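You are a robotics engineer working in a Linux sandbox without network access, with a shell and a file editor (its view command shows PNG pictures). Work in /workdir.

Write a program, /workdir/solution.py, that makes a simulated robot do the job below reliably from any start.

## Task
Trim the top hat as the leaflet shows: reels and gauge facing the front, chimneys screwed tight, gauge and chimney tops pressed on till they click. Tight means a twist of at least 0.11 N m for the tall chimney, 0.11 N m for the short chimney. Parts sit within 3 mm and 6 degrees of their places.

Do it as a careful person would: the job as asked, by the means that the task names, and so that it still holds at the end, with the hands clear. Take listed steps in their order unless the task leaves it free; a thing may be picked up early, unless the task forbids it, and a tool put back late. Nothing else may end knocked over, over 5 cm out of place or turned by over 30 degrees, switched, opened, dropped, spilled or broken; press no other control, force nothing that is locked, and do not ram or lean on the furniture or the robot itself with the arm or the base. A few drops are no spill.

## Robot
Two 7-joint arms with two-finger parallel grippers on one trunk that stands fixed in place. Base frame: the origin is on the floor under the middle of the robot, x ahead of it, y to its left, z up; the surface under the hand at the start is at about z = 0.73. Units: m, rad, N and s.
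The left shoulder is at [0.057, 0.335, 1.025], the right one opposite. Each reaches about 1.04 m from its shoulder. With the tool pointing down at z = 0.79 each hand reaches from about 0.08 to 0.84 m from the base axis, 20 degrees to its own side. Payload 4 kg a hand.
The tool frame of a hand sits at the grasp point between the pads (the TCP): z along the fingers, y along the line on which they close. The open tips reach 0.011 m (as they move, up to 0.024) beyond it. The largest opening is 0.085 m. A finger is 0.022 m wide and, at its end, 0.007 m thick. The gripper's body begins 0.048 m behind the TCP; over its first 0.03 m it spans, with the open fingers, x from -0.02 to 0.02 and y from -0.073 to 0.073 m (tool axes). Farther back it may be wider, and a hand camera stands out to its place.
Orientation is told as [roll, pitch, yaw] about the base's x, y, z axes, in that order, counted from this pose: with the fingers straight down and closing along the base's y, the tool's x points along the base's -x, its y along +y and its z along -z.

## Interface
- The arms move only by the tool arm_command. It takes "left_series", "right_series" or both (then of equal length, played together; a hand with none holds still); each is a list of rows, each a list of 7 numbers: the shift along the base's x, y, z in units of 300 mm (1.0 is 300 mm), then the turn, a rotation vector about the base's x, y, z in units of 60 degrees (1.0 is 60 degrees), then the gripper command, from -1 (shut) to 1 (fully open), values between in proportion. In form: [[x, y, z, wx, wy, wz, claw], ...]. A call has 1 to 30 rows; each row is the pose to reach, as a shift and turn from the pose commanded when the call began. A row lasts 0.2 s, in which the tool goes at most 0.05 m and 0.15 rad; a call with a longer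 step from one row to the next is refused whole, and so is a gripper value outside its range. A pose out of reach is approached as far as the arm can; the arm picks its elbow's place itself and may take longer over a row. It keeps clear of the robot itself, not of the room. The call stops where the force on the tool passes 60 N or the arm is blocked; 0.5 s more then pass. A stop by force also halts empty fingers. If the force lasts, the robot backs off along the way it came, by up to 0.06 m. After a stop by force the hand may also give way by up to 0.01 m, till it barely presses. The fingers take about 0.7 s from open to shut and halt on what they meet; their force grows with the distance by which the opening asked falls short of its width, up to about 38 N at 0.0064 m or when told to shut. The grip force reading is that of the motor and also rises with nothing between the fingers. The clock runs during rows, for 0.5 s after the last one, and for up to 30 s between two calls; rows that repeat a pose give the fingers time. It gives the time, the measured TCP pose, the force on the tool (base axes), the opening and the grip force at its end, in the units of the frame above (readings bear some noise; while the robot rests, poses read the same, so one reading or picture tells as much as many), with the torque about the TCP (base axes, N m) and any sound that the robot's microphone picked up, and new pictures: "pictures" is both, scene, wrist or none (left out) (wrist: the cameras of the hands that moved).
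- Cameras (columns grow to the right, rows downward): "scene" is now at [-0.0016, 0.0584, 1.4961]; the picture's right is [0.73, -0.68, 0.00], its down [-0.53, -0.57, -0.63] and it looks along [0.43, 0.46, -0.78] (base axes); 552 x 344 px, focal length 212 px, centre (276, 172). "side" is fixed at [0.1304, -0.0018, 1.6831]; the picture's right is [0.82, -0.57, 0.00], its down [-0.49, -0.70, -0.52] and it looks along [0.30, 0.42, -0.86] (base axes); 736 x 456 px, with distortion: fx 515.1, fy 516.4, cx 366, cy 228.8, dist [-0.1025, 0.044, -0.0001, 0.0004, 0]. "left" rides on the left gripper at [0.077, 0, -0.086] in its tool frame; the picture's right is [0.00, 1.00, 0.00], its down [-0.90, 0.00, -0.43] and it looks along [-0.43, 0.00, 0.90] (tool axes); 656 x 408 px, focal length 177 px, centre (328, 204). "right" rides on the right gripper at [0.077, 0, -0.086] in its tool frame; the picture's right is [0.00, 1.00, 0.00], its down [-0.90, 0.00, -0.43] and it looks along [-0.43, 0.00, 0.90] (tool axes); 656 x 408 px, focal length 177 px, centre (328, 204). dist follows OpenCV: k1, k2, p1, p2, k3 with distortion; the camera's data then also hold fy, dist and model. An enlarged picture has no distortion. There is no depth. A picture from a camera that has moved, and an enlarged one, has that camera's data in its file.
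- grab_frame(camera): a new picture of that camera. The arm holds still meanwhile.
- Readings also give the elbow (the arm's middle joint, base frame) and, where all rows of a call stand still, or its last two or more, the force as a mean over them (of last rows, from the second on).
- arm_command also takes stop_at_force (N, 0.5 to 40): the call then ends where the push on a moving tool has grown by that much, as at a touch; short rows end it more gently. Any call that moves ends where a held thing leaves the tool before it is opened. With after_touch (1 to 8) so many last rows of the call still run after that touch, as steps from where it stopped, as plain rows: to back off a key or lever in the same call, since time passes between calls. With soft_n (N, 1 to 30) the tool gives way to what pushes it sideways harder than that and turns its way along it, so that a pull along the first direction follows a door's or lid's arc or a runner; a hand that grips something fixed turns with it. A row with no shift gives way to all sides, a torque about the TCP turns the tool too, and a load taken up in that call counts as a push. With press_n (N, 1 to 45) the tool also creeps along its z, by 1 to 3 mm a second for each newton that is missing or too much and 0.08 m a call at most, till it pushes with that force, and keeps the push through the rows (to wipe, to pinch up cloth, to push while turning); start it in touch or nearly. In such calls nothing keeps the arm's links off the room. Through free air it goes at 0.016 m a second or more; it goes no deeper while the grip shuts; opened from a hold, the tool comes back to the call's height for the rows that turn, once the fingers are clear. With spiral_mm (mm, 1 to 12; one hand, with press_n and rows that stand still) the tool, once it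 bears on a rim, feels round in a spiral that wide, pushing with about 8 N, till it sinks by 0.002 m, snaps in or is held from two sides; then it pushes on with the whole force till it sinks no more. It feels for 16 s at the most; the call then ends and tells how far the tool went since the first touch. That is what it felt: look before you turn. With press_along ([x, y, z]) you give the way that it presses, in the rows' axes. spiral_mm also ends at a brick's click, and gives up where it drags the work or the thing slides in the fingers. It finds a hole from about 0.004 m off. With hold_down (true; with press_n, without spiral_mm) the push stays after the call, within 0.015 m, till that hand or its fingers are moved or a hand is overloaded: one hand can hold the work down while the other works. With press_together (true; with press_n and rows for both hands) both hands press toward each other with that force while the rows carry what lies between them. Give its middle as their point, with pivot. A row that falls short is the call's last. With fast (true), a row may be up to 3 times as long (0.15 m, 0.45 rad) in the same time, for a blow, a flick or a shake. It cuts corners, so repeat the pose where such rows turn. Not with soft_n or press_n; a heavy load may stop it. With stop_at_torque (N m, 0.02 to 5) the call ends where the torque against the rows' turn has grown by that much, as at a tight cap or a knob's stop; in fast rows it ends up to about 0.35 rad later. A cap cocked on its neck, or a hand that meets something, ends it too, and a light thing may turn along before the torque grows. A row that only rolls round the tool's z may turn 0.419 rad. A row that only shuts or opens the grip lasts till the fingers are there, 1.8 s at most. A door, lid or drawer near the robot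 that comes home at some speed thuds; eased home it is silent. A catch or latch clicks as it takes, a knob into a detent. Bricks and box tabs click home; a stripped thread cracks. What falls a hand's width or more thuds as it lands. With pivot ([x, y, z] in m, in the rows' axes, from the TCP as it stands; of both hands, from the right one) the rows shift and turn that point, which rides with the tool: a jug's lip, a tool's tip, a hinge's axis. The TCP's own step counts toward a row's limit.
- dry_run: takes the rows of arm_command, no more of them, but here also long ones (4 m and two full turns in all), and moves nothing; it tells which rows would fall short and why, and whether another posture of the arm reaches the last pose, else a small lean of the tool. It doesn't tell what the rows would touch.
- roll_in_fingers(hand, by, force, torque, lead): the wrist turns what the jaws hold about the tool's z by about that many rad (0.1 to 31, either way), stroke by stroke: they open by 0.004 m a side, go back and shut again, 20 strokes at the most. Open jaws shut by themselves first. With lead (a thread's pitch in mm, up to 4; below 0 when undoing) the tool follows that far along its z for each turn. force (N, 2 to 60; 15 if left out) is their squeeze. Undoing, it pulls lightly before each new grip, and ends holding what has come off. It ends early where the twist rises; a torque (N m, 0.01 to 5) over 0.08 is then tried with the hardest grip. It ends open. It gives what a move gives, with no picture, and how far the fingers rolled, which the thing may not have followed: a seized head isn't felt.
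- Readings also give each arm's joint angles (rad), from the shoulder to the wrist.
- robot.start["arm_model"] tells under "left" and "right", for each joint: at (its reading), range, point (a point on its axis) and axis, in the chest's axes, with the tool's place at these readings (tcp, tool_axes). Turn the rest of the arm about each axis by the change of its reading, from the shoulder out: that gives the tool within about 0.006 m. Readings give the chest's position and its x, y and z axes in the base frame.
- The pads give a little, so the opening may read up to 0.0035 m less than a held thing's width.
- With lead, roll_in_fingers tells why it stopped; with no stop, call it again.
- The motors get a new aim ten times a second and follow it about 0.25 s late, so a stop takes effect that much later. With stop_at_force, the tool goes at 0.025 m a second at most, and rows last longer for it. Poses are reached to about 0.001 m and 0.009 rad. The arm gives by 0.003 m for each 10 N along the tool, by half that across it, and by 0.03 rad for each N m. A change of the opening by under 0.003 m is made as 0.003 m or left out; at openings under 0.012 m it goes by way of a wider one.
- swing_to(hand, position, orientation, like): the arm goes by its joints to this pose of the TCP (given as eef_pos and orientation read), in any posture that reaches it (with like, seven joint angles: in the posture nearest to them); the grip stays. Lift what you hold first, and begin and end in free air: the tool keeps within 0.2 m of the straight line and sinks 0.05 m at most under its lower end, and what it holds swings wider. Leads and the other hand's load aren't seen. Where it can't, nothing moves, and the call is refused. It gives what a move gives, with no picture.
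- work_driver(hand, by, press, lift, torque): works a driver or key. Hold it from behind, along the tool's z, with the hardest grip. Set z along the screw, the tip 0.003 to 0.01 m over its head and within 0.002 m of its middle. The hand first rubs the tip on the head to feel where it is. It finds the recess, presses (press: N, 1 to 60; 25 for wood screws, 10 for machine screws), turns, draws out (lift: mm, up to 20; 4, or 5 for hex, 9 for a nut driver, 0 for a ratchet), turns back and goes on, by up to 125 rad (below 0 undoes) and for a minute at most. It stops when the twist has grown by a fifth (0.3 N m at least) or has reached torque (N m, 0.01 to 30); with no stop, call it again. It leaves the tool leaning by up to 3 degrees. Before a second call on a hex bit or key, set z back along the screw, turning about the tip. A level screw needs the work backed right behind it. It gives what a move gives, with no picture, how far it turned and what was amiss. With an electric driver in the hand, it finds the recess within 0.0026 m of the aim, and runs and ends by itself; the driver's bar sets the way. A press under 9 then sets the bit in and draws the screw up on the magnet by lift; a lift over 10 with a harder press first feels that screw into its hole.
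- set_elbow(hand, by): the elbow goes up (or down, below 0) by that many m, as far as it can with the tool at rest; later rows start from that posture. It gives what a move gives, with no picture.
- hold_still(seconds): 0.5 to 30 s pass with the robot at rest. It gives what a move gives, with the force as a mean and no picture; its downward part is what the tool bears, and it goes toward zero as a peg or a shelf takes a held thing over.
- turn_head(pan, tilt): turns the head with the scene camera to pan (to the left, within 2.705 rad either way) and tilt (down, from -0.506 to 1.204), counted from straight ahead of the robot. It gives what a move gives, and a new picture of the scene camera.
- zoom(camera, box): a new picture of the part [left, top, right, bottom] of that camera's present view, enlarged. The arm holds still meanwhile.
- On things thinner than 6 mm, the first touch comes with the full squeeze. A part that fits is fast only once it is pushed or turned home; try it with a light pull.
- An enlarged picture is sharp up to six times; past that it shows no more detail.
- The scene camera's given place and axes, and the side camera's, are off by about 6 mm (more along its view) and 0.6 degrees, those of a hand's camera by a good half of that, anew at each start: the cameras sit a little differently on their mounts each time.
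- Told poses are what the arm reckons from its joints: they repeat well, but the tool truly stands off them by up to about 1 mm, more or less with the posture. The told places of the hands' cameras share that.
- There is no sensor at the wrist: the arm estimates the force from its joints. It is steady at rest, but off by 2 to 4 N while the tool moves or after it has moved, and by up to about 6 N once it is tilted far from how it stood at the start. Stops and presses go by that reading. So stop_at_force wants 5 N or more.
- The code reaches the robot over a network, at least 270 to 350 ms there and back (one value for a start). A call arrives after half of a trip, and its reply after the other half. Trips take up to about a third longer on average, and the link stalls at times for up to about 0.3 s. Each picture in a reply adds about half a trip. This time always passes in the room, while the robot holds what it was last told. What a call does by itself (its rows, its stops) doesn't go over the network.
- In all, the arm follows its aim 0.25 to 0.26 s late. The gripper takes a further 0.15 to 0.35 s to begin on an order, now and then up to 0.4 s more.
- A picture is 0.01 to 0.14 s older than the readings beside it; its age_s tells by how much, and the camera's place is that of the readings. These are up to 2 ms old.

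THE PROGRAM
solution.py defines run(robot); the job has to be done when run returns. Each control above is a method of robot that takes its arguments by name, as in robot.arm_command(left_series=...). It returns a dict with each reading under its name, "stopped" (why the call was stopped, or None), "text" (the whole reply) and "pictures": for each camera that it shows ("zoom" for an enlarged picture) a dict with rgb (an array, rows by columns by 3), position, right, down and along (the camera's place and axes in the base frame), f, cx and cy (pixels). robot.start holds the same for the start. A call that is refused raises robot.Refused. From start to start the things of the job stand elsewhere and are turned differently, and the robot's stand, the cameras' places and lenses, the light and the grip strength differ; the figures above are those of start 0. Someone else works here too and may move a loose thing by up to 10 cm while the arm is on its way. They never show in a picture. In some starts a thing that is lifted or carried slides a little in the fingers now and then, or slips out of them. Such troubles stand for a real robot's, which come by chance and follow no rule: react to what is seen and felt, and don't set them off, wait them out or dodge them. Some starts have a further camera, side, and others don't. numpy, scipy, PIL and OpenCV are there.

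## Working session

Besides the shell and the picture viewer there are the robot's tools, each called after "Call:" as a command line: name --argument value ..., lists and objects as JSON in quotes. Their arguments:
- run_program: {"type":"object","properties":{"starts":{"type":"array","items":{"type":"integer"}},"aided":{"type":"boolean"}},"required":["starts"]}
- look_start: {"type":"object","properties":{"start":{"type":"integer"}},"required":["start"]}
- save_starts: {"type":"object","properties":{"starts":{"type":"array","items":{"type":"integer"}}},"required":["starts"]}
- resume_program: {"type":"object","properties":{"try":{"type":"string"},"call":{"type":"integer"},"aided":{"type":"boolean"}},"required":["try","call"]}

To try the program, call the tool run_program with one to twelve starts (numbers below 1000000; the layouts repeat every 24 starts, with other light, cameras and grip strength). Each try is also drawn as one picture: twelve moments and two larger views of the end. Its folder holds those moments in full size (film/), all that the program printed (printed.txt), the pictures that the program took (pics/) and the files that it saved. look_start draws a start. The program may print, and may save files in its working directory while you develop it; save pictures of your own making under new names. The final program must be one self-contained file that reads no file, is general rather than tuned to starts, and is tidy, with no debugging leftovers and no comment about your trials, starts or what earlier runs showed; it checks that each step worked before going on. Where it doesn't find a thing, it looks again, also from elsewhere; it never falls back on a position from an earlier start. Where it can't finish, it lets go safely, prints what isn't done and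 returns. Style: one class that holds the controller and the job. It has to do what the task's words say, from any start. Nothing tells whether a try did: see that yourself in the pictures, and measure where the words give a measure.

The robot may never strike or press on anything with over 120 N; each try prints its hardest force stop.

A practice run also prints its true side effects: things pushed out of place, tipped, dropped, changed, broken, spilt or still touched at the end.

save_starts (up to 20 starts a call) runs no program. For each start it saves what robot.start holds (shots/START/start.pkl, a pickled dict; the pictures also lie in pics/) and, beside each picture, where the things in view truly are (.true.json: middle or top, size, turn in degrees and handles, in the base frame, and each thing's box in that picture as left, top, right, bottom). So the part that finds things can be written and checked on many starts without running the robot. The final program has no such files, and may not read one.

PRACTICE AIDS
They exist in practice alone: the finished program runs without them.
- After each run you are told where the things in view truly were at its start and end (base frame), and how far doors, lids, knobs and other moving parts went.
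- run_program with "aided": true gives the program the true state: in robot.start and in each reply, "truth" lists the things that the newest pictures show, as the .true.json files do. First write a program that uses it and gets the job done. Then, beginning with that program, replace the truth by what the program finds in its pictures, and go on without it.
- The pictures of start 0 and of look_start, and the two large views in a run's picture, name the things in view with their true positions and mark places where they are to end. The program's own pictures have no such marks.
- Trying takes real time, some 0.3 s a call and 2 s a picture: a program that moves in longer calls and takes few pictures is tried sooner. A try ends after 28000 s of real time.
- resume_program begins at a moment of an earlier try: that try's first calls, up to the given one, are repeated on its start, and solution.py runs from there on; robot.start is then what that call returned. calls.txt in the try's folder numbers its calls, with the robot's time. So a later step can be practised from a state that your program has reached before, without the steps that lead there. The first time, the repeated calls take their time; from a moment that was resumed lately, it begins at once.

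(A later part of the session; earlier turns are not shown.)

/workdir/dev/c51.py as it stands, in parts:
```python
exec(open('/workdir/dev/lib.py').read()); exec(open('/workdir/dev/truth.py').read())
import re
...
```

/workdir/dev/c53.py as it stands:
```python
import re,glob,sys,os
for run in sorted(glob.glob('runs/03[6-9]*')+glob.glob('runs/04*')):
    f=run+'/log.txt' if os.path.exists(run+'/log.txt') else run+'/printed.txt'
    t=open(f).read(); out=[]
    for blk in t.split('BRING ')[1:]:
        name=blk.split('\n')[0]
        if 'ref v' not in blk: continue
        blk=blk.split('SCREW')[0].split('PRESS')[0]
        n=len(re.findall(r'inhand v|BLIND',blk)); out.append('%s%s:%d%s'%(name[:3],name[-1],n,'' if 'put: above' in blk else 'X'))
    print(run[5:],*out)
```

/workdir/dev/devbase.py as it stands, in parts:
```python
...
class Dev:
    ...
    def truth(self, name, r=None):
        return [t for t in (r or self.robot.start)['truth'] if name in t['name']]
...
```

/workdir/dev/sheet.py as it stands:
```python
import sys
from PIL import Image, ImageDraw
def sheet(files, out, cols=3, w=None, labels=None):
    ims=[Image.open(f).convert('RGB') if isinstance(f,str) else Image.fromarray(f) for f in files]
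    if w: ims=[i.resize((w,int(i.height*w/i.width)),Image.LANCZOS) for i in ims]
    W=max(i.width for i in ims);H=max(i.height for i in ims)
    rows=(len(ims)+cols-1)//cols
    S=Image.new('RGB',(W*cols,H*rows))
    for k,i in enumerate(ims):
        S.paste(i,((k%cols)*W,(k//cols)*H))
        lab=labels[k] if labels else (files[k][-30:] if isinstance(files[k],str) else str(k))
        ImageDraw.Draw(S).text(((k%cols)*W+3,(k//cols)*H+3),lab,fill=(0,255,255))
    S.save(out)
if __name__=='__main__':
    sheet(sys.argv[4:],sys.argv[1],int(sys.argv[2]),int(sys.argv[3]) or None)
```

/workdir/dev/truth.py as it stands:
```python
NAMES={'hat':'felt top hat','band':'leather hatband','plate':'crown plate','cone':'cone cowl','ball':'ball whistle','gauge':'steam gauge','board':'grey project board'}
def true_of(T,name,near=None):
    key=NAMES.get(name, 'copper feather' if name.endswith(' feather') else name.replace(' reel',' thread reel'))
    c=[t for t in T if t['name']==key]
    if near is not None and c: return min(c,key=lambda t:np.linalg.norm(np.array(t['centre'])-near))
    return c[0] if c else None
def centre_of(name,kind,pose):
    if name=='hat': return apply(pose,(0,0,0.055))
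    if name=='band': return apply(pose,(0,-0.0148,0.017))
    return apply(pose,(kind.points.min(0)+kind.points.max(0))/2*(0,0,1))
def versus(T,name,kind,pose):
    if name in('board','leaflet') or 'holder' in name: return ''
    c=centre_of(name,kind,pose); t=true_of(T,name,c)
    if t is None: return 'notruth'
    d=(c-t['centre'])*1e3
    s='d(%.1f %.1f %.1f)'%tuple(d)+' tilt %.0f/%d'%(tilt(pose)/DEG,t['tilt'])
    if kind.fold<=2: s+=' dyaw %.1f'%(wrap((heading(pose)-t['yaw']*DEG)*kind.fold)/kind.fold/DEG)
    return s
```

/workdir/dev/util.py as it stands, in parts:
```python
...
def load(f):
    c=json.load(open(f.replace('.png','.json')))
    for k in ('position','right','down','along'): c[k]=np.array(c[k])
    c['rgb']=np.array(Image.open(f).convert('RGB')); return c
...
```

Call:
run_program --starts '[52,53,54,59]' --aided true

```text
start 52: the program ran to its end; ended at 1466 s after 678 calls; force stops 0; side effects: none; picture: runs/041_start52/film.png
truly, at the start (base frame, m): felt top hat middle [0.788, 0.091, 0.794], turned -135.0 degrees; leather hatband middle [1.019, 0.316, 0.756], turned -16.0 degrees; red thread reel middle [0.51, -0.013, 0.757], turned -135.0 degrees; yellow thread reel middle [0.594, 0.072, 0.757], turned -135.0 degrees; green thread reel middle [0.486, -0.06, 0.757], turned -125.0 degrees; blue thread reel middle [0.552, 0.03, 0.757], turned -135.0 degrees; purple thread reel middle [0.522, -0.089, 0.757], turned 52.0 degrees; copper feather middle [0.698, -0.178, 0.8], turned -135.0 degrees; copper feather middle [0.656, -0.221, 0.8], turned -135.0 degrees; crown plate middle [0.649, -0.087, 0.748], turned -135.0 degrees; tall chimney middle [0.603, -0.182, 0.773], turned -135.0 degrees; cone cowl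 middle [0.504, -0.209, 0.751], turned -16.0 degrees; short chimney middle [0.557, -0.137, 0.762], turned -135.0 degrees; ball whistle middle [0.499, -0.126, 0.752], turned -136.0 degrees; steam gauge middle [0.748, -0.121, 0.769], turned -135.0 degrees
truly, at the end (base frame, m): felt top hat middle [0.779, 0.093, 0.794], turned -122.0 degrees; leather hatband middle [0.766, 0.099, 0.76], turned -122.0 degrees; red thread reel middle [0.767, 0.204, 0.764], turned -99.0 degrees; yellow thread reel middle [0.718, 0.188, 0.764], turned -150.0 degrees; green thread reel middle [0.682, 0.152, 0.764], turned -82.0 degrees; blue thread reel middle [0.666, 0.104, 0.764], turned -81.0 degrees; purple thread reel middle [0.671, 0.054, 0.764], turned 131.0 degrees; copper feather middle [0.873, 0.125, 0.809], turned -70.0 degrees; copper feather middle [0.788, -0.009, 0.809], turned -175.0 degrees; crown plate middle [0.776, 0.095, 0.84], turned -122.0 degrees; tall chimney middle [0.81, 0.114, 0.868], turned -75.0 degrees; cone cowl middle [0.81, 0.114, 0.904], turned 12.0 degrees; short chimney middle [0.774, 0.056, 0.857], turned -5.0 degrees; ball whistle middle [0.774, 0.056, 0.883], turned -128.0 degrees; steam gauge middle [0.757, 0.106, 0.864], turned -122.0 degrees; grey project board middle [0.788, 0.092, 0.746], turned -135.0 degrees
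FAILED a step took too many tries
real 3426 s, sim 1466 s, pictures 177

start 53: the program ran to its end; ended at 1258 s after 484 calls; force stops 0; side effects: none; picture: runs/041_start53/film.png
truly, at the start (base frame, m): felt top hat middle [0.75, 0.055, 0.794], turned -136.0 degrees; leather hatband middle [0.988, 0.269, 0.756], turned -48.0 degrees; red thread reel middle [0.469, -0.043, 0.757], turned -136.0 degrees; yellow thread reel middle [0.555, 0.041, 0.757], turned -136.0 degrees; green thread reel middle [0.43, -0.088, 0.757], turned -136.0 degrees; blue thread reel middle [0.512, -0.001, 0.757], turned -136.0 degrees; purple thread reel middle [0.486, -0.11, 0.757], turned -136.0 degrees; copper feather middle [0.654, -0.212, 0.8], turned -136.0 degrees; copper feather middle [0.611, -0.254, 0.8], turned -136.0 degrees; crown plate middle [0.661, -0.329, 0.745], turned -79.0 degrees; tall chimney middle [0.559, -0.214, 0.773], turned -136.0 degrees; cone cowl middle [0.434, -0.199, 0.751], turned -43.0 degrees; short chimney middle [0.513, -0.167, 0.762], turned -136.0 degrees; ball whistle middle [0.606, -0.083, 0.752], turned 75.0 degrees; steam gauge middle [0.704, -0.156, 0.769], turned -136.0 degrees
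truly, at the end (base frame, m): felt top hat middle [0.74, 0.056, 0.794], turned -132.0 degrees; leather hatband middle [0.73, 0.066, 0.76], turned -132.0 degrees; red thread reel middle [0.749, 0.169, 0.764], turned -136.0 degrees; yellow thread reel middle [0.698, 0.161, 0.764], turned -144.0 degrees; green thread reel middle [0.657, 0.132, 0.764], turned -88.0 degrees; blue thread reel middle [0.632, 0.087, 0.764], turned -104.0 degrees; purple thread reel middle [0.63, 0.036, 0.764], turned -49.0 degrees; copper feather middle [0.734, -0.045, 0.809], turned 176.0 degrees; copper feather middle [0.841, 0.074, 0.809], turned -80.0 degrees; crown plate middle [0.737, 0.058, 0.84], turned -132.0 degrees; tall chimney middle [0.774, 0.07, 0.868], turned -43.0 degrees; cone cowl middle [0.774, 0.07, 0.904], turned -10.0 degrees; short chimney middle [0.729, 0.02, 0.857], turned -152.0 degrees; ball whistle middle [0.729, 0.02, 0.883], turned 91.0 degrees; steam gauge middle [0.721, 0.072, 0.864], turned -131.0 degrees
The hat is trimmed.
real 3088 s, sim 1258 s, pictures 129

start 54: the program ran to its end; ended at 897 s after 366 calls; force stops 0; side effects: none; picture: runs/041_start54/film.png
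truly, at the start (base frame, m): felt top hat middle [0.45, 0.5, 0.794], turned -90.0 degrees; leather hatband middle [0.431, 0.821, 0.756], turned -156.0 degrees; red thread reel middle [0.325, 0.23, 0.757], turned -90.0 degrees; yellow thread reel middle [0.325, 0.35, 0.757], turned -90.0 degrees; green thread reel middle [0.33, 0.17, 0.757], turned -90.0 degrees; blue thread reel middle [0.325, 0.29, 0.757], turned -90.0 degrees; purple thread reel middle [0.385, 0.195, 0.757], turned -90.0 degrees; copper feather middle [0.575, 0.245, 0.8], turned -90.0 degrees; copper feather middle [0.575, 0.185, 0.8], turned -90.0 degrees; crown plate middle [0.476, 0.275, 0.748], turned -90.0 degrees; tall chimney middle [0.51, 0.175, 0.773], turned -90.0 degrees; cone cowl middle [0.265, 0.148, 0.744], turned -86.0 degrees; short chimney middle [0.445, 0.175, 0.762], turned -90.0 degrees; ball whistle middle [0.261, 0.235, 0.743], turned 4.0 degrees; steam gauge middle [0.57, 0.32, 0.769], turned -90.0 degrees; grey project board middle [0.45, 0.5, 0.746], turned -90.0 degrees
truly, at the end (base frame, m): felt top hat middle [0.454, 0.501, 0.794], turned -95.0 degrees; leather hatband middle [0.439, 0.503, 0.76], turned -96.0 degrees; red thread reel middle [0.392, 0.596, 0.764], turned -57.0 degrees; yellow thread reel middle [0.357, 0.56, 0.764], turned -2.0 degrees; green thread reel middle [0.34, 0.512, 0.764], turned 11.0 degrees; blue thread reel middle [0.347, 0.462, 0.764], turned 5.0 degrees; purple thread reel middle [0.375, 0.419, 0.764], turned -133.0 degrees; copper feather middle [0.523, 0.574, 0.809], turned -43.0 degrees; copper feather middle [0.508, 0.416, 0.809], turned 33.0 degrees; crown plate middle [0.451, 0.502, 0.84], turned -95.0 degrees; tall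 chimney middle [0.473, 0.533, 0.868], turned -111.0 degrees; cone cowl middle [0.473, 0.533, 0.904], turned 71.0 degrees; short chimney middle [0.467, 0.465, 0.857], turned -101.0 degrees; ball whistle middle [0.467, 0.465, 0.883], turned 164.0 degrees; steam gauge middle [0.429, 0.504, 0.864], turned -95.0 degrees; grey project board middle [0.45, 0.5, 0.746], turned -90.0 degrees
The hat is trimmed.
real 1980 s, sim 897 s, pictures 100

start 59: the program ran to its end; ended at 1069 s after 421 calls; force stops 0; side effects: none; picture: runs/041_start59/film.png
truly, at the start (base frame, m): felt top hat middle [0.39, 0.605, 0.794], turned -89.0 degrees; leather hatband middle [0.396, 0.965, 0.756], turned -41.0 degrees; red thread reel middle [0.268, 0.334, 0.757], turned -89.0 degrees; yellow thread reel middle [0.267, 0.454, 0.757], turned -89.0 degrees; green thread reel middle [0.274, 0.274, 0.757], turned -89.0 degrees; blue thread reel middle [0.268, 0.394, 0.757], turned -89.0 degrees; purple thread reel middle [0.329, 0.3, 0.757], turned -89.0 degrees; copper feather middle [0.518, 0.352, 0.8], turned -89.0 degrees; copper feather middle [0.519, 0.292, 0.8], turned -89.0 degrees; crown plate middle [0.419, 0.381, 0.748], turned -89.0 degrees; tall chimney middle [0.454, 0.281, 0.773], turned -89.0 degrees; cone cowl middle [0.348, 0.212, 0.751], turned 71.0 degrees; short chimney middle [0.404, 0.27, 0.752], turned 117.0 degrees; ball whistle middle [0.669, 0.298, 0.743], turned -79.0 degrees; steam gauge middle [0.494, 0.404, 0.746], turned -115.0 degrees; grey project board middle [0.39, 0.605, 0.746], turned -89.0 degrees
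truly, at the end (base frame, m): felt top hat middle [0.399, 0.605, 0.794], turned -93.0 degrees; leather hatband middle [0.385, 0.605, 0.76], turned -95.0 degrees; red thread reel middle [0.337, 0.699, 0.764], turned 25.0 degrees; yellow thread reel middle [0.301, 0.662, 0.764], turned -14.0 degrees; green thread reel middle [0.286, 0.614, 0.764], turned 79.0 degrees; blue thread reel middle [0.293, 0.563, 0.764], turned 53.0 degrees; purple thread reel middle [0.322, 0.521, 0.764], turned 29.0 degrees; copper feather middle [0.468, 0.678, 0.809], turned 137.0 degrees; copper feather middle [0.455, 0.52, 0.809], turned 34.0 degrees; crown plate middle [0.396, 0.605, 0.84], turned -93.0 degrees; tall chimney middle [0.417, 0.638, 0.868], turned -69.0 degrees; cone cowl middle [0.417, 0.638, 0.904], turned 173.0 degrees; short chimney middle [0.413, 0.57, 0.857], turned -46.0 degrees; ball whistle middle [0.413, 0.57, 0.883], turned -39.0 degrees; steam gauge middle [0.374, 0.607, 0.864], turned -93.0 degrees; grey project board middle [0.39, 0.605, 0.746], turned -89.0 degrees
The hat is trimmed.
real 2325 s, sim 1069 s, pictures 118
```

```bash
cd /workdir; cat dev/L.sh; for s in 52 53; do echo == $s; grep -E "X |TROUBLE|SLID" runs/041_start$s/log.txt | cut -c1-260; done; python3 dev/c53.py | tail -4
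```

```text
cat /workdir/runs/$1/log.txt | sed 's/stopped: stopped in row \([0-9]*\) (\(left\|right\) hand): the force on the tool changed.*got F/TOUCH row \1 F/; s/    arm_command stopped: None/    ran/; s/arm_command //' | cut -c1-${2:-170}
== 52
[84|245]   ref v37 SLID [-0.4 -0.2  0. ] true-est tool [0.5 0.5 0.3] tilt 0/0
[90|260]   X offset [-2.3  2.2  0. ] left 0.0
[95|269] TROUBLE the yellow reel isn't where it was
[111|296]   ref v48 SLID [-0.3 -0.   0. ] true-est tool [ 0.9 -0.5  0.1] tilt 0/0
[117|310]   X offset [ 0.2 -2.4  0. ] left 25.2
[118|314]   X spiral 4.5s [ 0.1 -1.6  0.2] left 0.2 [0.8 0.6 0.8] {'stopped': 'stopped in row 2 (left hand): it sank and bears again, or is held from two sides; the commanded pose is now the measured one', "left joints allow a turn about the tool's z of": [2.2
[127|329]   ref v53 SLID [-0.2 -0.   0. ] true-est tool [ 0.6 -0.1  0.1] tilt 0/0
[133|341]   X offset [2.  2.5 0. ] left 26.3
[134|347]   X spiral 5.3s [-0.1  1.7  0.3] left 0.3 [0.7 0.1 1.1] {'stopped': 'stopped in row 2 (left hand): it sank and bears again, or is held from two sides; the commanded pose is now the measured one', "left joints allow a turn about the tool's z of": [2.9
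[143|360]   ref v58 SLID [-0.4 -0.   0. ] true-est tool [ 0.4 -0.4  0.1] tilt 1/0
[149|372]   X offset [-2.4 -0.3  0. ] left 0.1
[158|386]   ref v63 SLID [-0.3 -0.   0. ] true-est tool [ 0.8 -0.6  0.1] tilt 0/0
[164|398]   X offset [ 2.6 -1.8  0. ] left 26.5
[165|404]   X spiral 5.8s [2.4 0.6 0.6] left 0.6 [0.6 1.  1.4] {'stopped': 'stopped in row 2 (left hand): it sank and bears again, or is held from two sides; the commanded pose is now the measured one', "left joints allow a turn about the tool's z of": [3.84, 
[189|445]   ref v73 SLID [-0.2 -0.1  0. ] true-est tool [1.  0.4 0.3] tilt 0/0
[195|458]   X offset [-0.5  2.3  0. ] left -0.7
[256|611]   ref v80 SLID [ 0.  0. -0.] true-est tool [ 0.7 -0.4  0.4] tilt 0/0
[262|629]   X offset [-1.6 -2.7  0. ] left 10.3
[263|635]   X spiral 6.2s [2.6 1.  2.8] left -1.1 [0.5 0.7 0. ] {'stopped': 'stopped in row 2 (left hand): it sank and bears again, or is held from two sides; the commanded pose is now the measured one', "left joints allow a turn about the tool's z of": [2.967
[336|812] SLIDE plate
[351|843]   ref v90 SLID [-0.1 -0.  -0. ] true-est tool [ 0.6 -0.1  0.4] tilt 0/0
[357|857]   X offset [2.3 0.7 0. ] left 8.1
[358|861]   X spiral 4.0s [-0.3  1.3  0.3] left 0.3 [1.2 1.3 2.1] {'stopped': 'stopped in row 2 (left hand): it sank and bears again, or is held from two sides; the commanded pose is now the measured one', "left joints allow a turn about the tool's z of": [2.9
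[379|893]   ref v97 SLID [-0.2 -0.   0. ] true-est tool [ 1.2 -0.4  0.7] tilt 0/0
[385|906]   X offset [-2.9  1.5  0. ] left 7.1
[386|924]   X spiral 18.1s [-5.1  1.4 -0.4] left -0.4 [-7.7  1.9 10.2] {'stopped': None, "left joints allow a turn about the tool's z of": [3.142, -3.142], 'the left tool went since the first touch': [-0.0027, 0.0003, -0.0008]}
[516|1166] TROUBLE the left feather won't go onto its place
[516|1166] TROUBLE the left feather sits badly in the fingers
[569|1255] TROUBLE the left feather won't go onto its place
[569|1255] TROUBLE the left feather sits badly in the fingers
[622|1342] TROUBLE the left feather won't go onto its place
[622|1342] TROUBLE the left feather sits badly in the fingers
[651|1397] SLIDE short chimney
[660|1423] SLIDE short chimney
[669|1444] SLIDE short chimney
[678|1466] TROUBLE a step took too many tries
== 53
[77|352]   inhand v39 SLID [-0.5  1.1 -0.3] true-est tool [ 0.2 -1.4 -0.1] tilt 1/0
[89|378]   ref v43 SLID [-0.3 -0.1 -0. ] true-est tool [ 0.3 -0.   0.1] tilt 0/0
[95|391]   X offset [-2.3  2.2  0. ] left 26.4
[96|396]   X spiral 4.1s [-1.8  1.9  0.5] left 0.5 [0.6 2.  3.7] {'stopped': 'stopped in row 2 (left hand): it sank and bears again, or is held from two sides; the commanded pose is now the measured one', "left joints allow a turn about the tool's z of": [1.92
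[97|396]   inhand v46 SLID [-10.    4.  -18.2] true-est tool [11.4 -0.  -3.6] tilt 0/18
[106|410]   ref v49 SLID [-0.5 -0.   0. ] true-est tool [1.4 0.  0. ] tilt 1/0
[112|422]   X offset [ 0.2 -2.4  0. ] left 25.2
[113|427]   X spiral 5.1s [-0.  -0.5 -0. ] left -0.0 [-0.5 -2.   1.4] {'stopped': 'stopped in row 2 (left hand): it sank and bears again, or is held from two sides; the commanded pose is now the measured one', "left joints allow a turn about the tool's z of": 
[122|440]   ref v54 SLID [-0.5 -0.   0. ] true-est tool [ 0.2 -0.3  0. ] tilt 0/0
[128|452]   X offset [2.  2.5 0. ] left 24.9
[129|457]   X spiral 4.5s [0.8 1.  0. ] left 0.0 [ 1.4 -1.   3.3] {'stopped': 'stopped in row 2 (left hand): it sank and bears again, or is held from two sides; the commanded pose is now the measured one', "left joints allow a turn about the tool's z of": [3.1
[134|464] TROUBLE the blue reel isn't where it was
[146|482]   ref v63 SLID [-0.4 -0.   0. ] true-est tool [ 1.2 -0.2  0. ] tilt 1/0
[152|493]   X offset [-2.4 -0.3  0. ] left 24.4
[153|512]   X spiral 18.8s [ 1.8 -1.5 -3.4] left -3.4 [1.3 4.8 9.5] {'stopped': None, "left joints allow a turn about the tool's z of": [3.665, -3.491], 'the left tool went since the first touch': [0.0034, -0.0009, -0.0037]}
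[162|525]   ref v68 SLID [-0.3  0.  -0. ] true-est tool [ 0.7 -0.2  0. ] tilt 0/0
[168|537]   X offset [ 2.6 -1.8  0. ] left 25.5
[169|542]   X spiral 5.7s [ 0.6 -1.1  0.3] left 0.3 [-1.8 -1.9  2.3] {'stopped': 'stopped in row 2 (left hand): it sank and bears again, or is held from two sides; the commanded pose is now the measured one', "left joints allow a turn about the tool's z of": [
[197|599]   ref v78 SLID [ 0.3  0.1 -0. ] true-est tool [0.  0.2 0. ] tilt 0/0
[203|612]   X offset [-0.5  2.3  0. ] left 10.6
[204|618]   X spiral 6.1s [ 1.5 -1.4  3. ] left -0.8 [0.4 0.2 1.5] {'stopped': 'stopped in row 2 (right hand): it sank and bears again, or is held from two sides; the commanded pose is now the measured one', "right joints allow a turn about the tool's z of": [
[271|793]   ref v86 SLID [-0.2 -0.1  0. ] true-est tool [ 0.9 -0.4  0.3] tilt 0/0
[277|811]   X offset [-1.6 -2.7  0. ] left -0.8
[328|946] SLIDE plate
[343|974]   ref v95 SLID [-0.1 -0.  -0. ] true-est tool [1.2 0.1 0.3] tilt 0/0
[349|987]   X offset [2.3 0.7 0. ] left 8.0
[350|990]   X spiral 3.4s [-0.3 -0.2  0.4] left 0.4 [0.9 2.4 3.8] {'stopped': 'stopped in row 2 (left hand): it sank and bears again, or is held from two sides; the commanded pose is now the measured one', "left joints allow a turn about the tool's z of": [3.3
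[370|1019]   ref v102 SLID [-0.3 -0.1  0. ] true-est tool [ 0.9 -0.1  0.5] tilt 0/0
[376|1029]   X offset [-2.9  1.5  0. ] left 8.7
[377|1038]   X spiral 9.2s [ 1.  -0.6 -2. ] left -2.0 [ 0.5 -0.6  5.3] {'stopped': 'stopped in row 2 (left hand): it sank and bears again, or is held from two sides; the commanded pose is now the measured one', "left joints allow a turn about the tool's z of":
[378|1038]   inhand v105 SLID [-3.4  0.5 -6.3] true-est tool [ 5.   0.6 -2.9] tilt 5/6
[471|1217] SLIDE short chimney
041_start52 band:1 redl:1 yell:2 grel:2 blul:1 purl:2 plae:1 shoy:1 taly:2 cone:2 ball:2 gaue:0 rigr:0 lefr:1 lefr:0 lefr:0 lefr:0 lefr:0
041_start53 band:1 redl:2 yell:2 grel:2 blul:2 purl:2 plae:1 shoy:2 taly:1 cone:2 ball:2 gaue:1 rigr:0 lefr:1 lefr:0
041_start54 band:1 redl:1 yell:1 grel:1 blul:1 purl:1 plae:1 shoy:1 taly:1 cone:1 ball:1 gaue:1 rigr:1 lefr:1
041_start59 band:1 redl:1 yell:1 grel:1 blul:1 purl:1 plae:1 shoy:1 shoy:1 taly:1 cone:1 ball:1 gaue:1 gaue:1 gaue:1 rigr:1 lefr:0
```

```bash
cd /workdir; tail -42 runs/041_start52/log.txt | cut -c1-200
```

```text
[613|1331]     arm_command stopped: stopped in row 5 (left hand): the force on the tool changed by as much as was asked; the commanded pose now lies on the row's line, as far along as the tool got F [
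[615|1332]   ref v161  true-est tool [ 0.1  0.4 -0.1] tilt 0/0
[617|1336]     arm_command stopped: stopped in row 6 (left hand): the force on the tool changed by as much as was asked; the commanded pose now lies on the row's line, as far along as the tool got F [
[619|1337]   ref v162  true-est tool [-0.2  0.2  0.1] tilt 0/0
[621|1341]     arm_command stopped: stopped in row 6 (left hand): the force on the tool changed by as much as was asked; the commanded pose now lies on the row's line, as far along as the tool got F [
[622|1342] TROUBLE the left feather won't go onto its place
[622|1342] TROUBLE the left feather sits badly in the fingers
[624|1350]   ref v163  true-est tool [-0.3 -0.1 -0. ] tilt 0/0
[625|1350]   locate v164 first feather holder True 0.83 0.83 moved [ 0.2 -0.6  0. ] 0.0 err 
[627|1355]   put: above goal [-0.1 -0.2  0. ]
[629|1359] BRING left feather
[629|1359] PLAN left feather left lean 60/60 w 2.4  0.0s
[631|1360]   locate v165 left feather True 0.58 0.58 0.57 moved [0.5 1.1 0. ] 0.8 err d(0.3 1.1 0.1) tilt 0/0 dyaw 1.1
[634|1366]   grip 2.4
[635|1366]   ref v166  true-est tool [ 0.5 -0.3  1. ] tilt 0/0
[639|1378]   ref v167  true-est tool [-0.4  0.4  0.9] tilt 0/0
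[640|1378]   locate v168 band True 0.50 0.50 0.56 moved [ 0.3 -0.2  0. ] 0.5 err d(-0.9 0.1 0.1) tilt 0/0 dyaw -1.7
[642|1384]     arm_command stopped: stopped in row 6 (left hand): the force on the tool changed by as much as was asked; the commanded pose now lies on the row's line, as far along as the tool got F [
[645|1388]   ref v169  true-est tool [ 0.7 -0.2  0.9] tilt 0/0
[646|1388]   locate v170 band True 0.54 0.53 0.67 moved [ 0.3 -0.5  0. ] 1.5 err d(-1.7 -0.8 0.1) tilt 0/0 dyaw -0.2
[648|1394]   put: above goal [ 0.2 -0.5 -1. ]
[651|1397]   locate v171 band True 0.44 0.48 0.52 moved [0.4 0.2 0. ] 0.1 err d(-1.3 -0.5 0.1) tilt 0/0 dyaw -0.3
[651|1397]   seating v171 left feather True 0.56 0.58 0.42 TRUE in hat [-77  64  70] foot 9 yaw 52 tilt 0
[651|1397] SLIDE short chimney
[653|1406]   locate v172 short chimney True 0.53 0.52 0.55 moved [2.3 0.6 0. ] 1.3 err d(0.7 0.6 0.6) tilt 0/0
[656|1417]   grip 25.6
[660|1423]   locate v173 plate True 0.26 0.53 0.60 moved [-9.3  0.4  0. ] 11.9 err d(-0.5 0.6 0.1) tilt 0/0 dyaw -1.1
[660|1423]   dragged short chimney d(0.5 -0.4 0.6) tilt 0/0 to goal [  0.6   1.9 -12. ]
[660|1423]   hat d(-0.1 -1.2 0.1) tilt 0/0 dyaw 0.4
[660|1423] SLIDE short chimney
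[662|1428]   locate v174 short chimney True 0.54 0.54 0.50 moved [0.6 0.4 0. ] 0.8 err d(1.0 -0.0 0.6) tilt 0/0
[665|1438]   grip 25.6
[669|1444]   locate v175 plate True 0.24 0.52 0.60 moved [-9.1  0.8  0. ] 12.3 err d(-0.0 0.9 0.1) tilt 0/0 dyaw -0.8
[669|1444]   dragged short chimney d(0.2 -1.1 0.6) tilt 0/0 to goal [ -0.2   1.6 -12.3]
[669|1444]   hat d(0.5 -0.9 0.1) tilt 0/0 dyaw 0.7
[669|1444] SLIDE short chimney
[671|1449]   locate v176 short chimney True 0.51 0.51 0.44 moved [ 0.7 -0.4  0. ] 0.9 err d(0.9 -1.5 0.6) tilt 0/0
[674|1459]   grip 25.6
[678|1466]   locate v177 plate True 0.25 0.51 0.61 moved [-9.7  1.8  0. ] 11.9 err d(0.2 0.3 0.1) tilt 0/0 dyaw -0.2
[678|1466]   dragged short chimney d(1.2 -0.7 0.6) tilt 0/0 to goal [ -0.1   0.2 -11.9]
[678|1466]   hat d(0.7 -0.6 0.1) tilt 0/0 dyaw 0.3
[678|1466] TROUBLE a step took too many tries
```

```bash
cd /workdir; cat > dev/c56.py <<'E'
exec(open('/workdir/dev/lib.py').read()); exec(open('/workdir/dev/truth.py').read())
for run in sys.argv[1:]:
    last=None; out=[]
    for f in sorted(glob.glob(f'runs/{run}/v*.pkl')):
        d=pickle.load(open(f,'rb'))
        if 'short chimney' not in d['on_hat']: continue
        T=d['allT']; h=true_of(T,'hat'); 
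        r=(h['yaw'],)+tuple(round((true_of(T,n)['yaw']-h['yaw']+180)%360-180) for n in ('short chimney','tall chimney','plate','band'))
        if last is None or max(abs(np.subtract(r,last)))>2: out.append('%s%s'%(f[-7:-4],r))
        last=r
    print(run,*out)
E
python3 dev/c56.py 041_start52 041_start53 040_start34 041_start54 041_start59; grep -h twists runs/041*/log.txt | cut -c1-200;  sh dev/L.sh 041_start52 150 | sed -n '/BRING right feather/,/won.t go/p'
```

```text
041_start52 077(-134.0, 61, -1, -1, 1) 078(-144.0, 156, 9, 0, 1) 081(-144.0, 156, 31, 0, 1) 086(-145.0, 155, 46, -1, 1) 088(-116.0, 156, 48, 1, 2) 173(-122.0, 144, 48, 1, 0) 175(-122.0, 131, 48, 1, 0) 177(-122.0, 117, 47, 0, 0)
041_start53 083(-136.0, 1, 0, 0, 0) 084(-138.0, -24, 2, 0, 0) 087(-138.0, -23, 59, 0, 0) 089(-138.0, -23, 62, 0, 0) 091(-141.0, -22, 90, -1, 0) 093(-113.0, -22, 90, -1, 0) 129(-132.0, -20, 89, 0, 0)
040_start34 090(-135.0, 15, 0, -1, 0) 091(-137.0, -18, 2, 0, 1) 094(-137.0, -18, 15, 0, 1) 098(-138.0, -19, 40, -1, 0) 100(-115.0, -19, 40, 0, 1) 134(-135.0, -19, 40, 0, 1)
041_start54 064(-90.0, 30, 0, 0, -1) 065(-91.0, -6, 1, -1, -1) 068(-91.0, -6, 29, -1, -1) 072(-95.0, -6, -16, -1, -1)
041_start59 073(-89.0, 73, 0, 1, -2) 074(-91.0, 46, 2, 1, -1) 077(-91.0, 46, 44, 1, -1) 081(-93.0, 47, 24, -1, -2)
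[250|600]   twists 0 0.00! lean 30 TRUE in hat [ 34  16 118] foot 95 yaw 156 tilt 0 hat -144.0
[336|812]   twists 0 0.02! lean 30 TRUE in hat [-34  16 129] foot 95 yaw 46 tilt 0 hat -145.0
[265|781]   twists 0 0.31 0.31 0.04! lean 16 TRUE in hat [ 35  16 118] foot 95 yaw -24 tilt 0 hat -138.0
[328|946]   twists 0 0.02! lean 30 TRUE in hat [-34  16 129] foot 95 yaw 90 tilt 0 hat -141.0
[204|517]   twists 0 0.61 0.61 0.04! lean 0 TRUE in hat [ 35  16 118] foot 95 yaw -6 tilt 0 hat -91.0
[256|684]   twists 0 0.61 0.61 0.33! lean 0 TRUE in hat [-35  16 129] foot 95 yaw -16 tilt 0 hat -95.0
[225|626]   twists 0 0.61 0.33! lean 0 TRUE in hat [ 34  16 118] foot 95 yaw 46 tilt 0 hat -91.0
[277|791]   twists 0 0.61 0.61 0.04! lean 0 TRUE in hat [-34  16 129] foot 95 yaw 24 tilt 0 hat -93.0
[436|1019] BRING right feather
[436|1019] PLAN right feather right lean 20/20 w 2.4  0.0s
[439|1027]   locate v109 right feather True 0.37 0.44 0.31 moved [-1.3  1.4  0. ] 15.3 err d(-1.6 3.2 0.1) tilt 0/0 dyaw -13.4
[439|1027] BRING right feather
[439|1027] PLAN right feather right lean 20/20 w 2.4  0.0s
[441|1030]   locate v110 right feather True 0.50 0.51 0.38 moved [ 0.3 -1.2  0. ] 0.7 err d(-1.2 2.0 0.1) tilt 0/0 dyaw -12.7
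[444|1036]   grip 2.8
[445|1036]   ref v111  true-est tool [-0.7  0.7 -0.2] tilt 0/0
[448|1044]   ref v112  true-est tool [-0.6  1.3  0.5] tilt 0/0
[449|1044]   locate v113 band False 0.32 0.32 moved [0. 0. 0.] 0.0 err d(-2.9 -1.2 0.1) tilt 0/0 dyaw 0.0
[450|1044]   locate v114 hat True 0.51 0.51 0.64 moved [3.7 1.6 0. ] 0.3 err d(-0.7 2.7 0.1) tilt 0/0 dyaw 0.5
[452|1052]   put: above goal [ 0.2  0.9 -0.7]
[455|1055]   locate v115 band False 0.32 0.31 moved [0. 0. 0.] 0.0 err d(-0.2 1.5 0.1) tilt 0/0 dyaw -0.3
[455|1055]   seating v115 right feather True 0.37 0.46 0.41 TRUE in hat [79 63 70] foot 9 yaw -52 tilt 0
[455|1055] BRING left feather
[455|1055] PLAN left feather right lean 0/0 w 2.4 (stop) 0.3s
[457|1059]   locate v116 left feather True 0.46 0.43 0.48 moved [-1.   1.1  0. ] 1.0 err d(-1.1 0.0 0.1) tilt 0/3 dyaw 0.3
[460|1065]   grip 2.8
[461|1065]   ref v117  true-est tool [0.  0.7 0.1] tilt 3/0
[464|1070]   inhand v118  true-est tool [-0.4 -0.7  0.1] tilt 2/0
[465|1070]   locate v119 first feather holder True 0.81 0.81 moved [-0.2 -1.2  0. ] 0.0 err 
[467|1082]   put: above goal [ 0.5  1.6 -0.2]
[469|1085] BRING left feather
[469|1085] PLAN left feather left lean 50/50 w 2.4  0.0s
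[472|1094]   locate v120 left feather True 0.58 0.59 0.57 moved [-0.1 -0.9  0. ] 0.3 err d(-0.6 -0.1 0.1) tilt 0/0 dyaw 0.6
[475|1100]   grip 2.8
[476|1100]   ref v121  true-est tool [-0.1 -0.7 -0.1] tilt 0/0
[480|1112]   ref v122  true-est tool [-1.4 -0.1 -0. ] tilt 2/0
[481|1112]   locate v123 band True 0.42 0.43 0.46 moved [-1.3 -2.7  0. ] 2.7 err d(-1.2 -0.6 0.1) tilt 0/0 dyaw -2.9
[483|1118]     TOUCH row 5 F [0.7 1.2 0.5] 
[486|1121]   ref v124  true-est tool [-1.1  0.4 -0.4] tilt 2/0
[487|1121]   locate v125 band True 0.41 0.39 0.46 moved [-0.3  0.3  0. ] 0.2 err d(-1.4 -0.2 0.1) tilt 0/0 dyaw -3.2
[489|1128]     TOUCH row 6 F [-0.4  1.4  0.9] 
[491|1129]   ref v126  true-est tool [-1.5  0.3  0.2] tilt 1/0
[493|1134]     TOUCH row 5 F [1.2 0.9 0.2] 
[495|1135]   ref v127  true-est tool [-1.   0.4 -0.5] tilt 1/0
[497|1139]     TOUCH row 5 F [0.8 2.5 0. ] 
[499|1141]   ref v128  true-est tool [-1.4 -0.1 -0.1] tilt 1/0
[501|1145]     TOUCH row 5 F [1.3 0.5 0.1] 
[504|1149]   ref v129  true-est tool [-2.4 -0.9 -0.6] tilt 1/0
[505|1149]   locate v130 band True 0.43 0.39 0.47 moved [ 0.1 -1.4  0. ] 0.2 err d(-1.3 -1.7 0.1) tilt 0/0 dyaw -3.0
[507|1155]     TOUCH row 5 F [0.5 2.  0.4] 
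[509|1156]   ref v131  true-est tool [-1.6  0.3 -0.4] tilt 1/0
[511|1159]     TOUCH row 5 F [0.4 1.7 0. ] 
[513|1161]   ref v132  true-est tool [-1.5 -0.1 -0.8] tilt 1/0
[515|1164]     TOUCH row 5 F [ 0.5  1.5 -0.5] 
[516|1166] TROUBLE the left feather won't go onto its place
```

```bash
cd /workdir; grep -H twists runs/*/log.txt runs/*/printed.txt 2>/dev/null | cut -c1-170; grep -l "crack" runs/*/log.txt runs/*/printed.txt; grep -n "stop_at_torque\|moment" dev/*.py src_bak27/* | cut -c1-170 | head -20; python3 dev/c56.py 039_start32 039_start35 040_start29 040_start35
```

```text
runs/032_start0/log.txt:[263|541]   twists 0.58:0.01 1.17:-0.02 1.75:0.01 2.33:-0.03 2.92:0.01 2.96:0.05 3.00:0.07 3.04:0.07 3.08:0.04 3.12:0.13 3.17:0.01 3.21:-0.12 3.25
runs/032_start0/log.txt:[273|560]   twists 3.79:0.30 lean 0 TRUE in hat [ 33.4  16.7 118. ] foot 95 yaw -50 tilt 0 hat -101.0
runs/032_start0/log.txt:[283|579]   twists 3.83:-0.01 lean 0 TRUE in hat [ 33.3  16.3 118. ] foot 95 yaw -65 tilt 0 hat -102.0
runs/032_start1/log.txt:[281|610]   twists 0.58:0.07 1.17:-0.01 1.75:-0.05 2.33:0.01 2.92:0.02 2.96:-0.05 3.00:-0.03 3.04:0.10 3.08:0.05 3.12:-0.18 3.17:0.03 3.21:-0.09 3
runs/032_start1/log.txt:[374|821]   twists 0.58:0.04 1.17:0.03 1.75:-0.11 2.33:0.01 2.92:-0.00 2.96:-0.02 3.00:-0.05 3.04:0.12 3.08:-0.01 3.12:-0.05 3.17:0.14 3.21:0.09 3
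runs/037_start2/log.txt:[231|505]   twists 0 0.30 0.31 0.31 0.31 0.04! lean 15 TRUE in hat [ 34.1  16.  118. ] foot 95 yaw 11 tilt 0 hat -137.0
runs/037_start2/log.txt:[315|714]   twists 0 0.31 0.31 0.31 0.31 0.04! lean 15 TRUE in hat [-34.1  15.9 129. ] foot 95 yaw 15 tilt 0 hat -138.0
runs/039_start32/log.txt:[278|628]   twists 0 0.31 0.30 0.04! lean 15 TRUE in hat [ 34  16 118] foot 95 yaw -162 tilt 0 hat -139.0
runs/039_start32/log.txt:[346|792]   twists 0 0.00! lean 30 TRUE in hat [-35  16 129] foot 95 yaw 73 tilt 0 hat -142.0
runs/039_start35/log.txt:[222|561]   twists 0 0.61 0.33! lean 0 TRUE in hat [ 34  16 118] foot 95 yaw 46 tilt 0 hat -91.0
runs/039_start35/log.txt:[274|726]   twists 0 0.61 0.61 0.04! lean 0 TRUE in hat [-35  16 129] foot 95 yaw 22 tilt 0 hat -92.0
runs/040_start29/log.txt:[458|893]   twists 0 0.04! lean 15 TRUE in hat [ 34  16 118] foot 95 yaw -17 tilt 0 hat -137.0
runs/040_start29/log.txt:[531|1070]   twists 0 0.02! lean 30 TRUE in hat [-34  16 129] foot 95 yaw 71 tilt 0 hat -139.0
runs/040_start34/log.txt:[287|733]   twists 0 0.31 0.04! lean 15 TRUE in hat [ 34  16 118] foot 95 yaw -18 tilt 0 hat -137.0
runs/040_start34/log.txt:[370|924]   twists 0 0.02! lean 30 TRUE in hat [-34  16 129] foot 95 yaw 40 tilt 0 hat -138.0
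runs/040_start35/log.txt:[209|551]   twists 0 0.61 0.61 0.04! lean 0 TRUE in hat [ 33  16 118] foot 95 yaw 11 tilt 0 hat -92.0
runs/040_start35/log.txt:[261|720]   twists 0 0.61 0.61 0.49! lean 0 TRUE in hat [-34  15 129] foot 95 yaw -12 tilt 0 hat -93.0
runs/041_start52/log.txt:[250|600]   twists 0 0.00! lean 30 TRUE in hat [ 34  16 118] foot 95 yaw 156 tilt 0 hat -144.0
runs/041_start52/log.txt:[336|812]   twists 0 0.02! lean 30 TRUE in hat [-34  16 129] foot 95 yaw 46 tilt 0 hat -145.0
runs/041_start53/log.txt:[265|781]   twists 0 0.31 0.31 0.04! lean 16 TRUE in hat [ 35  16 118] foot 95 yaw -24 tilt 0 hat -138.0
runs/041_start53/log.txt:[328|946]   twists 0 0.02! lean 30 TRUE in hat [-34  16 129] foot 95 yaw 90 tilt 0 hat -141.0
runs/041_start54/log.txt:[204|517]   twists 0 0.61 0.61 0.04! lean 0 TRUE in hat [ 35  16 118] foot 95 yaw -6 tilt 0 hat -91.0
runs/041_start54/log.txt:[256|684]   twists 0 0.61 0.61 0.33! lean 0 TRUE in hat [-35  16 129] foot 95 yaw -16 tilt 0 hat -95.0
runs/041_start59/log.txt:[225|626]   twists 0 0.61 0.33! lean 0 TRUE in hat [ 34  16 118] foot 95 yaw 46 tilt 0 hat -91.0
runs/041_start59/log.txt:[277|791]   twists 0 0.61 0.61 0.04! lean 0 TRUE in hat [-34  16 129] foot 95 yaw 24 tilt 0 hat -93.0
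dev/devbase.py:53:        print(tag, 't', r['time'], 'wall %.0f'%(time.time()-self.t0), 'p', r[h+'_eef_pos'], 'err', np.round(d*1e3,1), np.round(w/DEG,1), 'F', r[h+'_wris
dev/lib0.py:56:        print(tag,'t',r['time'],'p',r[h+'_eef_pos'],'o',r[h+'_orientation'],'F',r[h+'_wrist_force'],'M',r[h+'_moment'],'w',r[h+'_gripper_width'],'ff',r[h+'
dev/t7.py:11:        ok=b.play(h,[hold(c-Z*drop*k/n,30,az+(110-az)*k/n) for k in range(1,n+1)],stop_at_torque=0.2)
dev/t9.py:11:            r=b.call('arm_command',left_series=[[0,0,0,0,0,-da/60,claw]]); M.append(r['left_moment'][2]); F.append(r['left_wrist_force'][2]); X+=extra(r)
dev/x6.py:7:        print(tag,'t%.0f'%r['time'],'hat',h['yaw'],h['centre'],h['tilt'],'rel',(c['yaw']-h['yaw'])%360,c['centre'][2],'| yaw %.1f roll %.1f'%(heading(t)/DEG,n
039_start32 078(-135.0, -135, 0, 0, 0) 079(-139.0, -162, 4, 0, 0) 082(-139.0, -162, 45, 0, 0) 086(-142.0, -160, 73, 0, 0) 088(-112.0, -160, 72, 0, 0)
039_start35 070(-89.0, 73, 0, 0, -2) 071(-91.0, 46, 2, 1, -1) 074(-91.0, 46, 44, 1, -1) 078(-92.0, 48, 22, -1, -2)
040_start29 122(-135.0, 1, -1, 0, 0) 123(-137.0, -17, 1, 0, 0) 126(-137.0, -17, 44, 0, 0) 132(-139.0, -16, 71, 0, 0) 134(-112.0, -16, 70, 0, 0)
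040_start35 067(-89.0, 44, 0, 0, -1) 068(-92.0, 11, 3, 1, 0) 071(-92.0, 11, 45, 1, 0) 075(-93.0, 11, -12, 0, 0)
```

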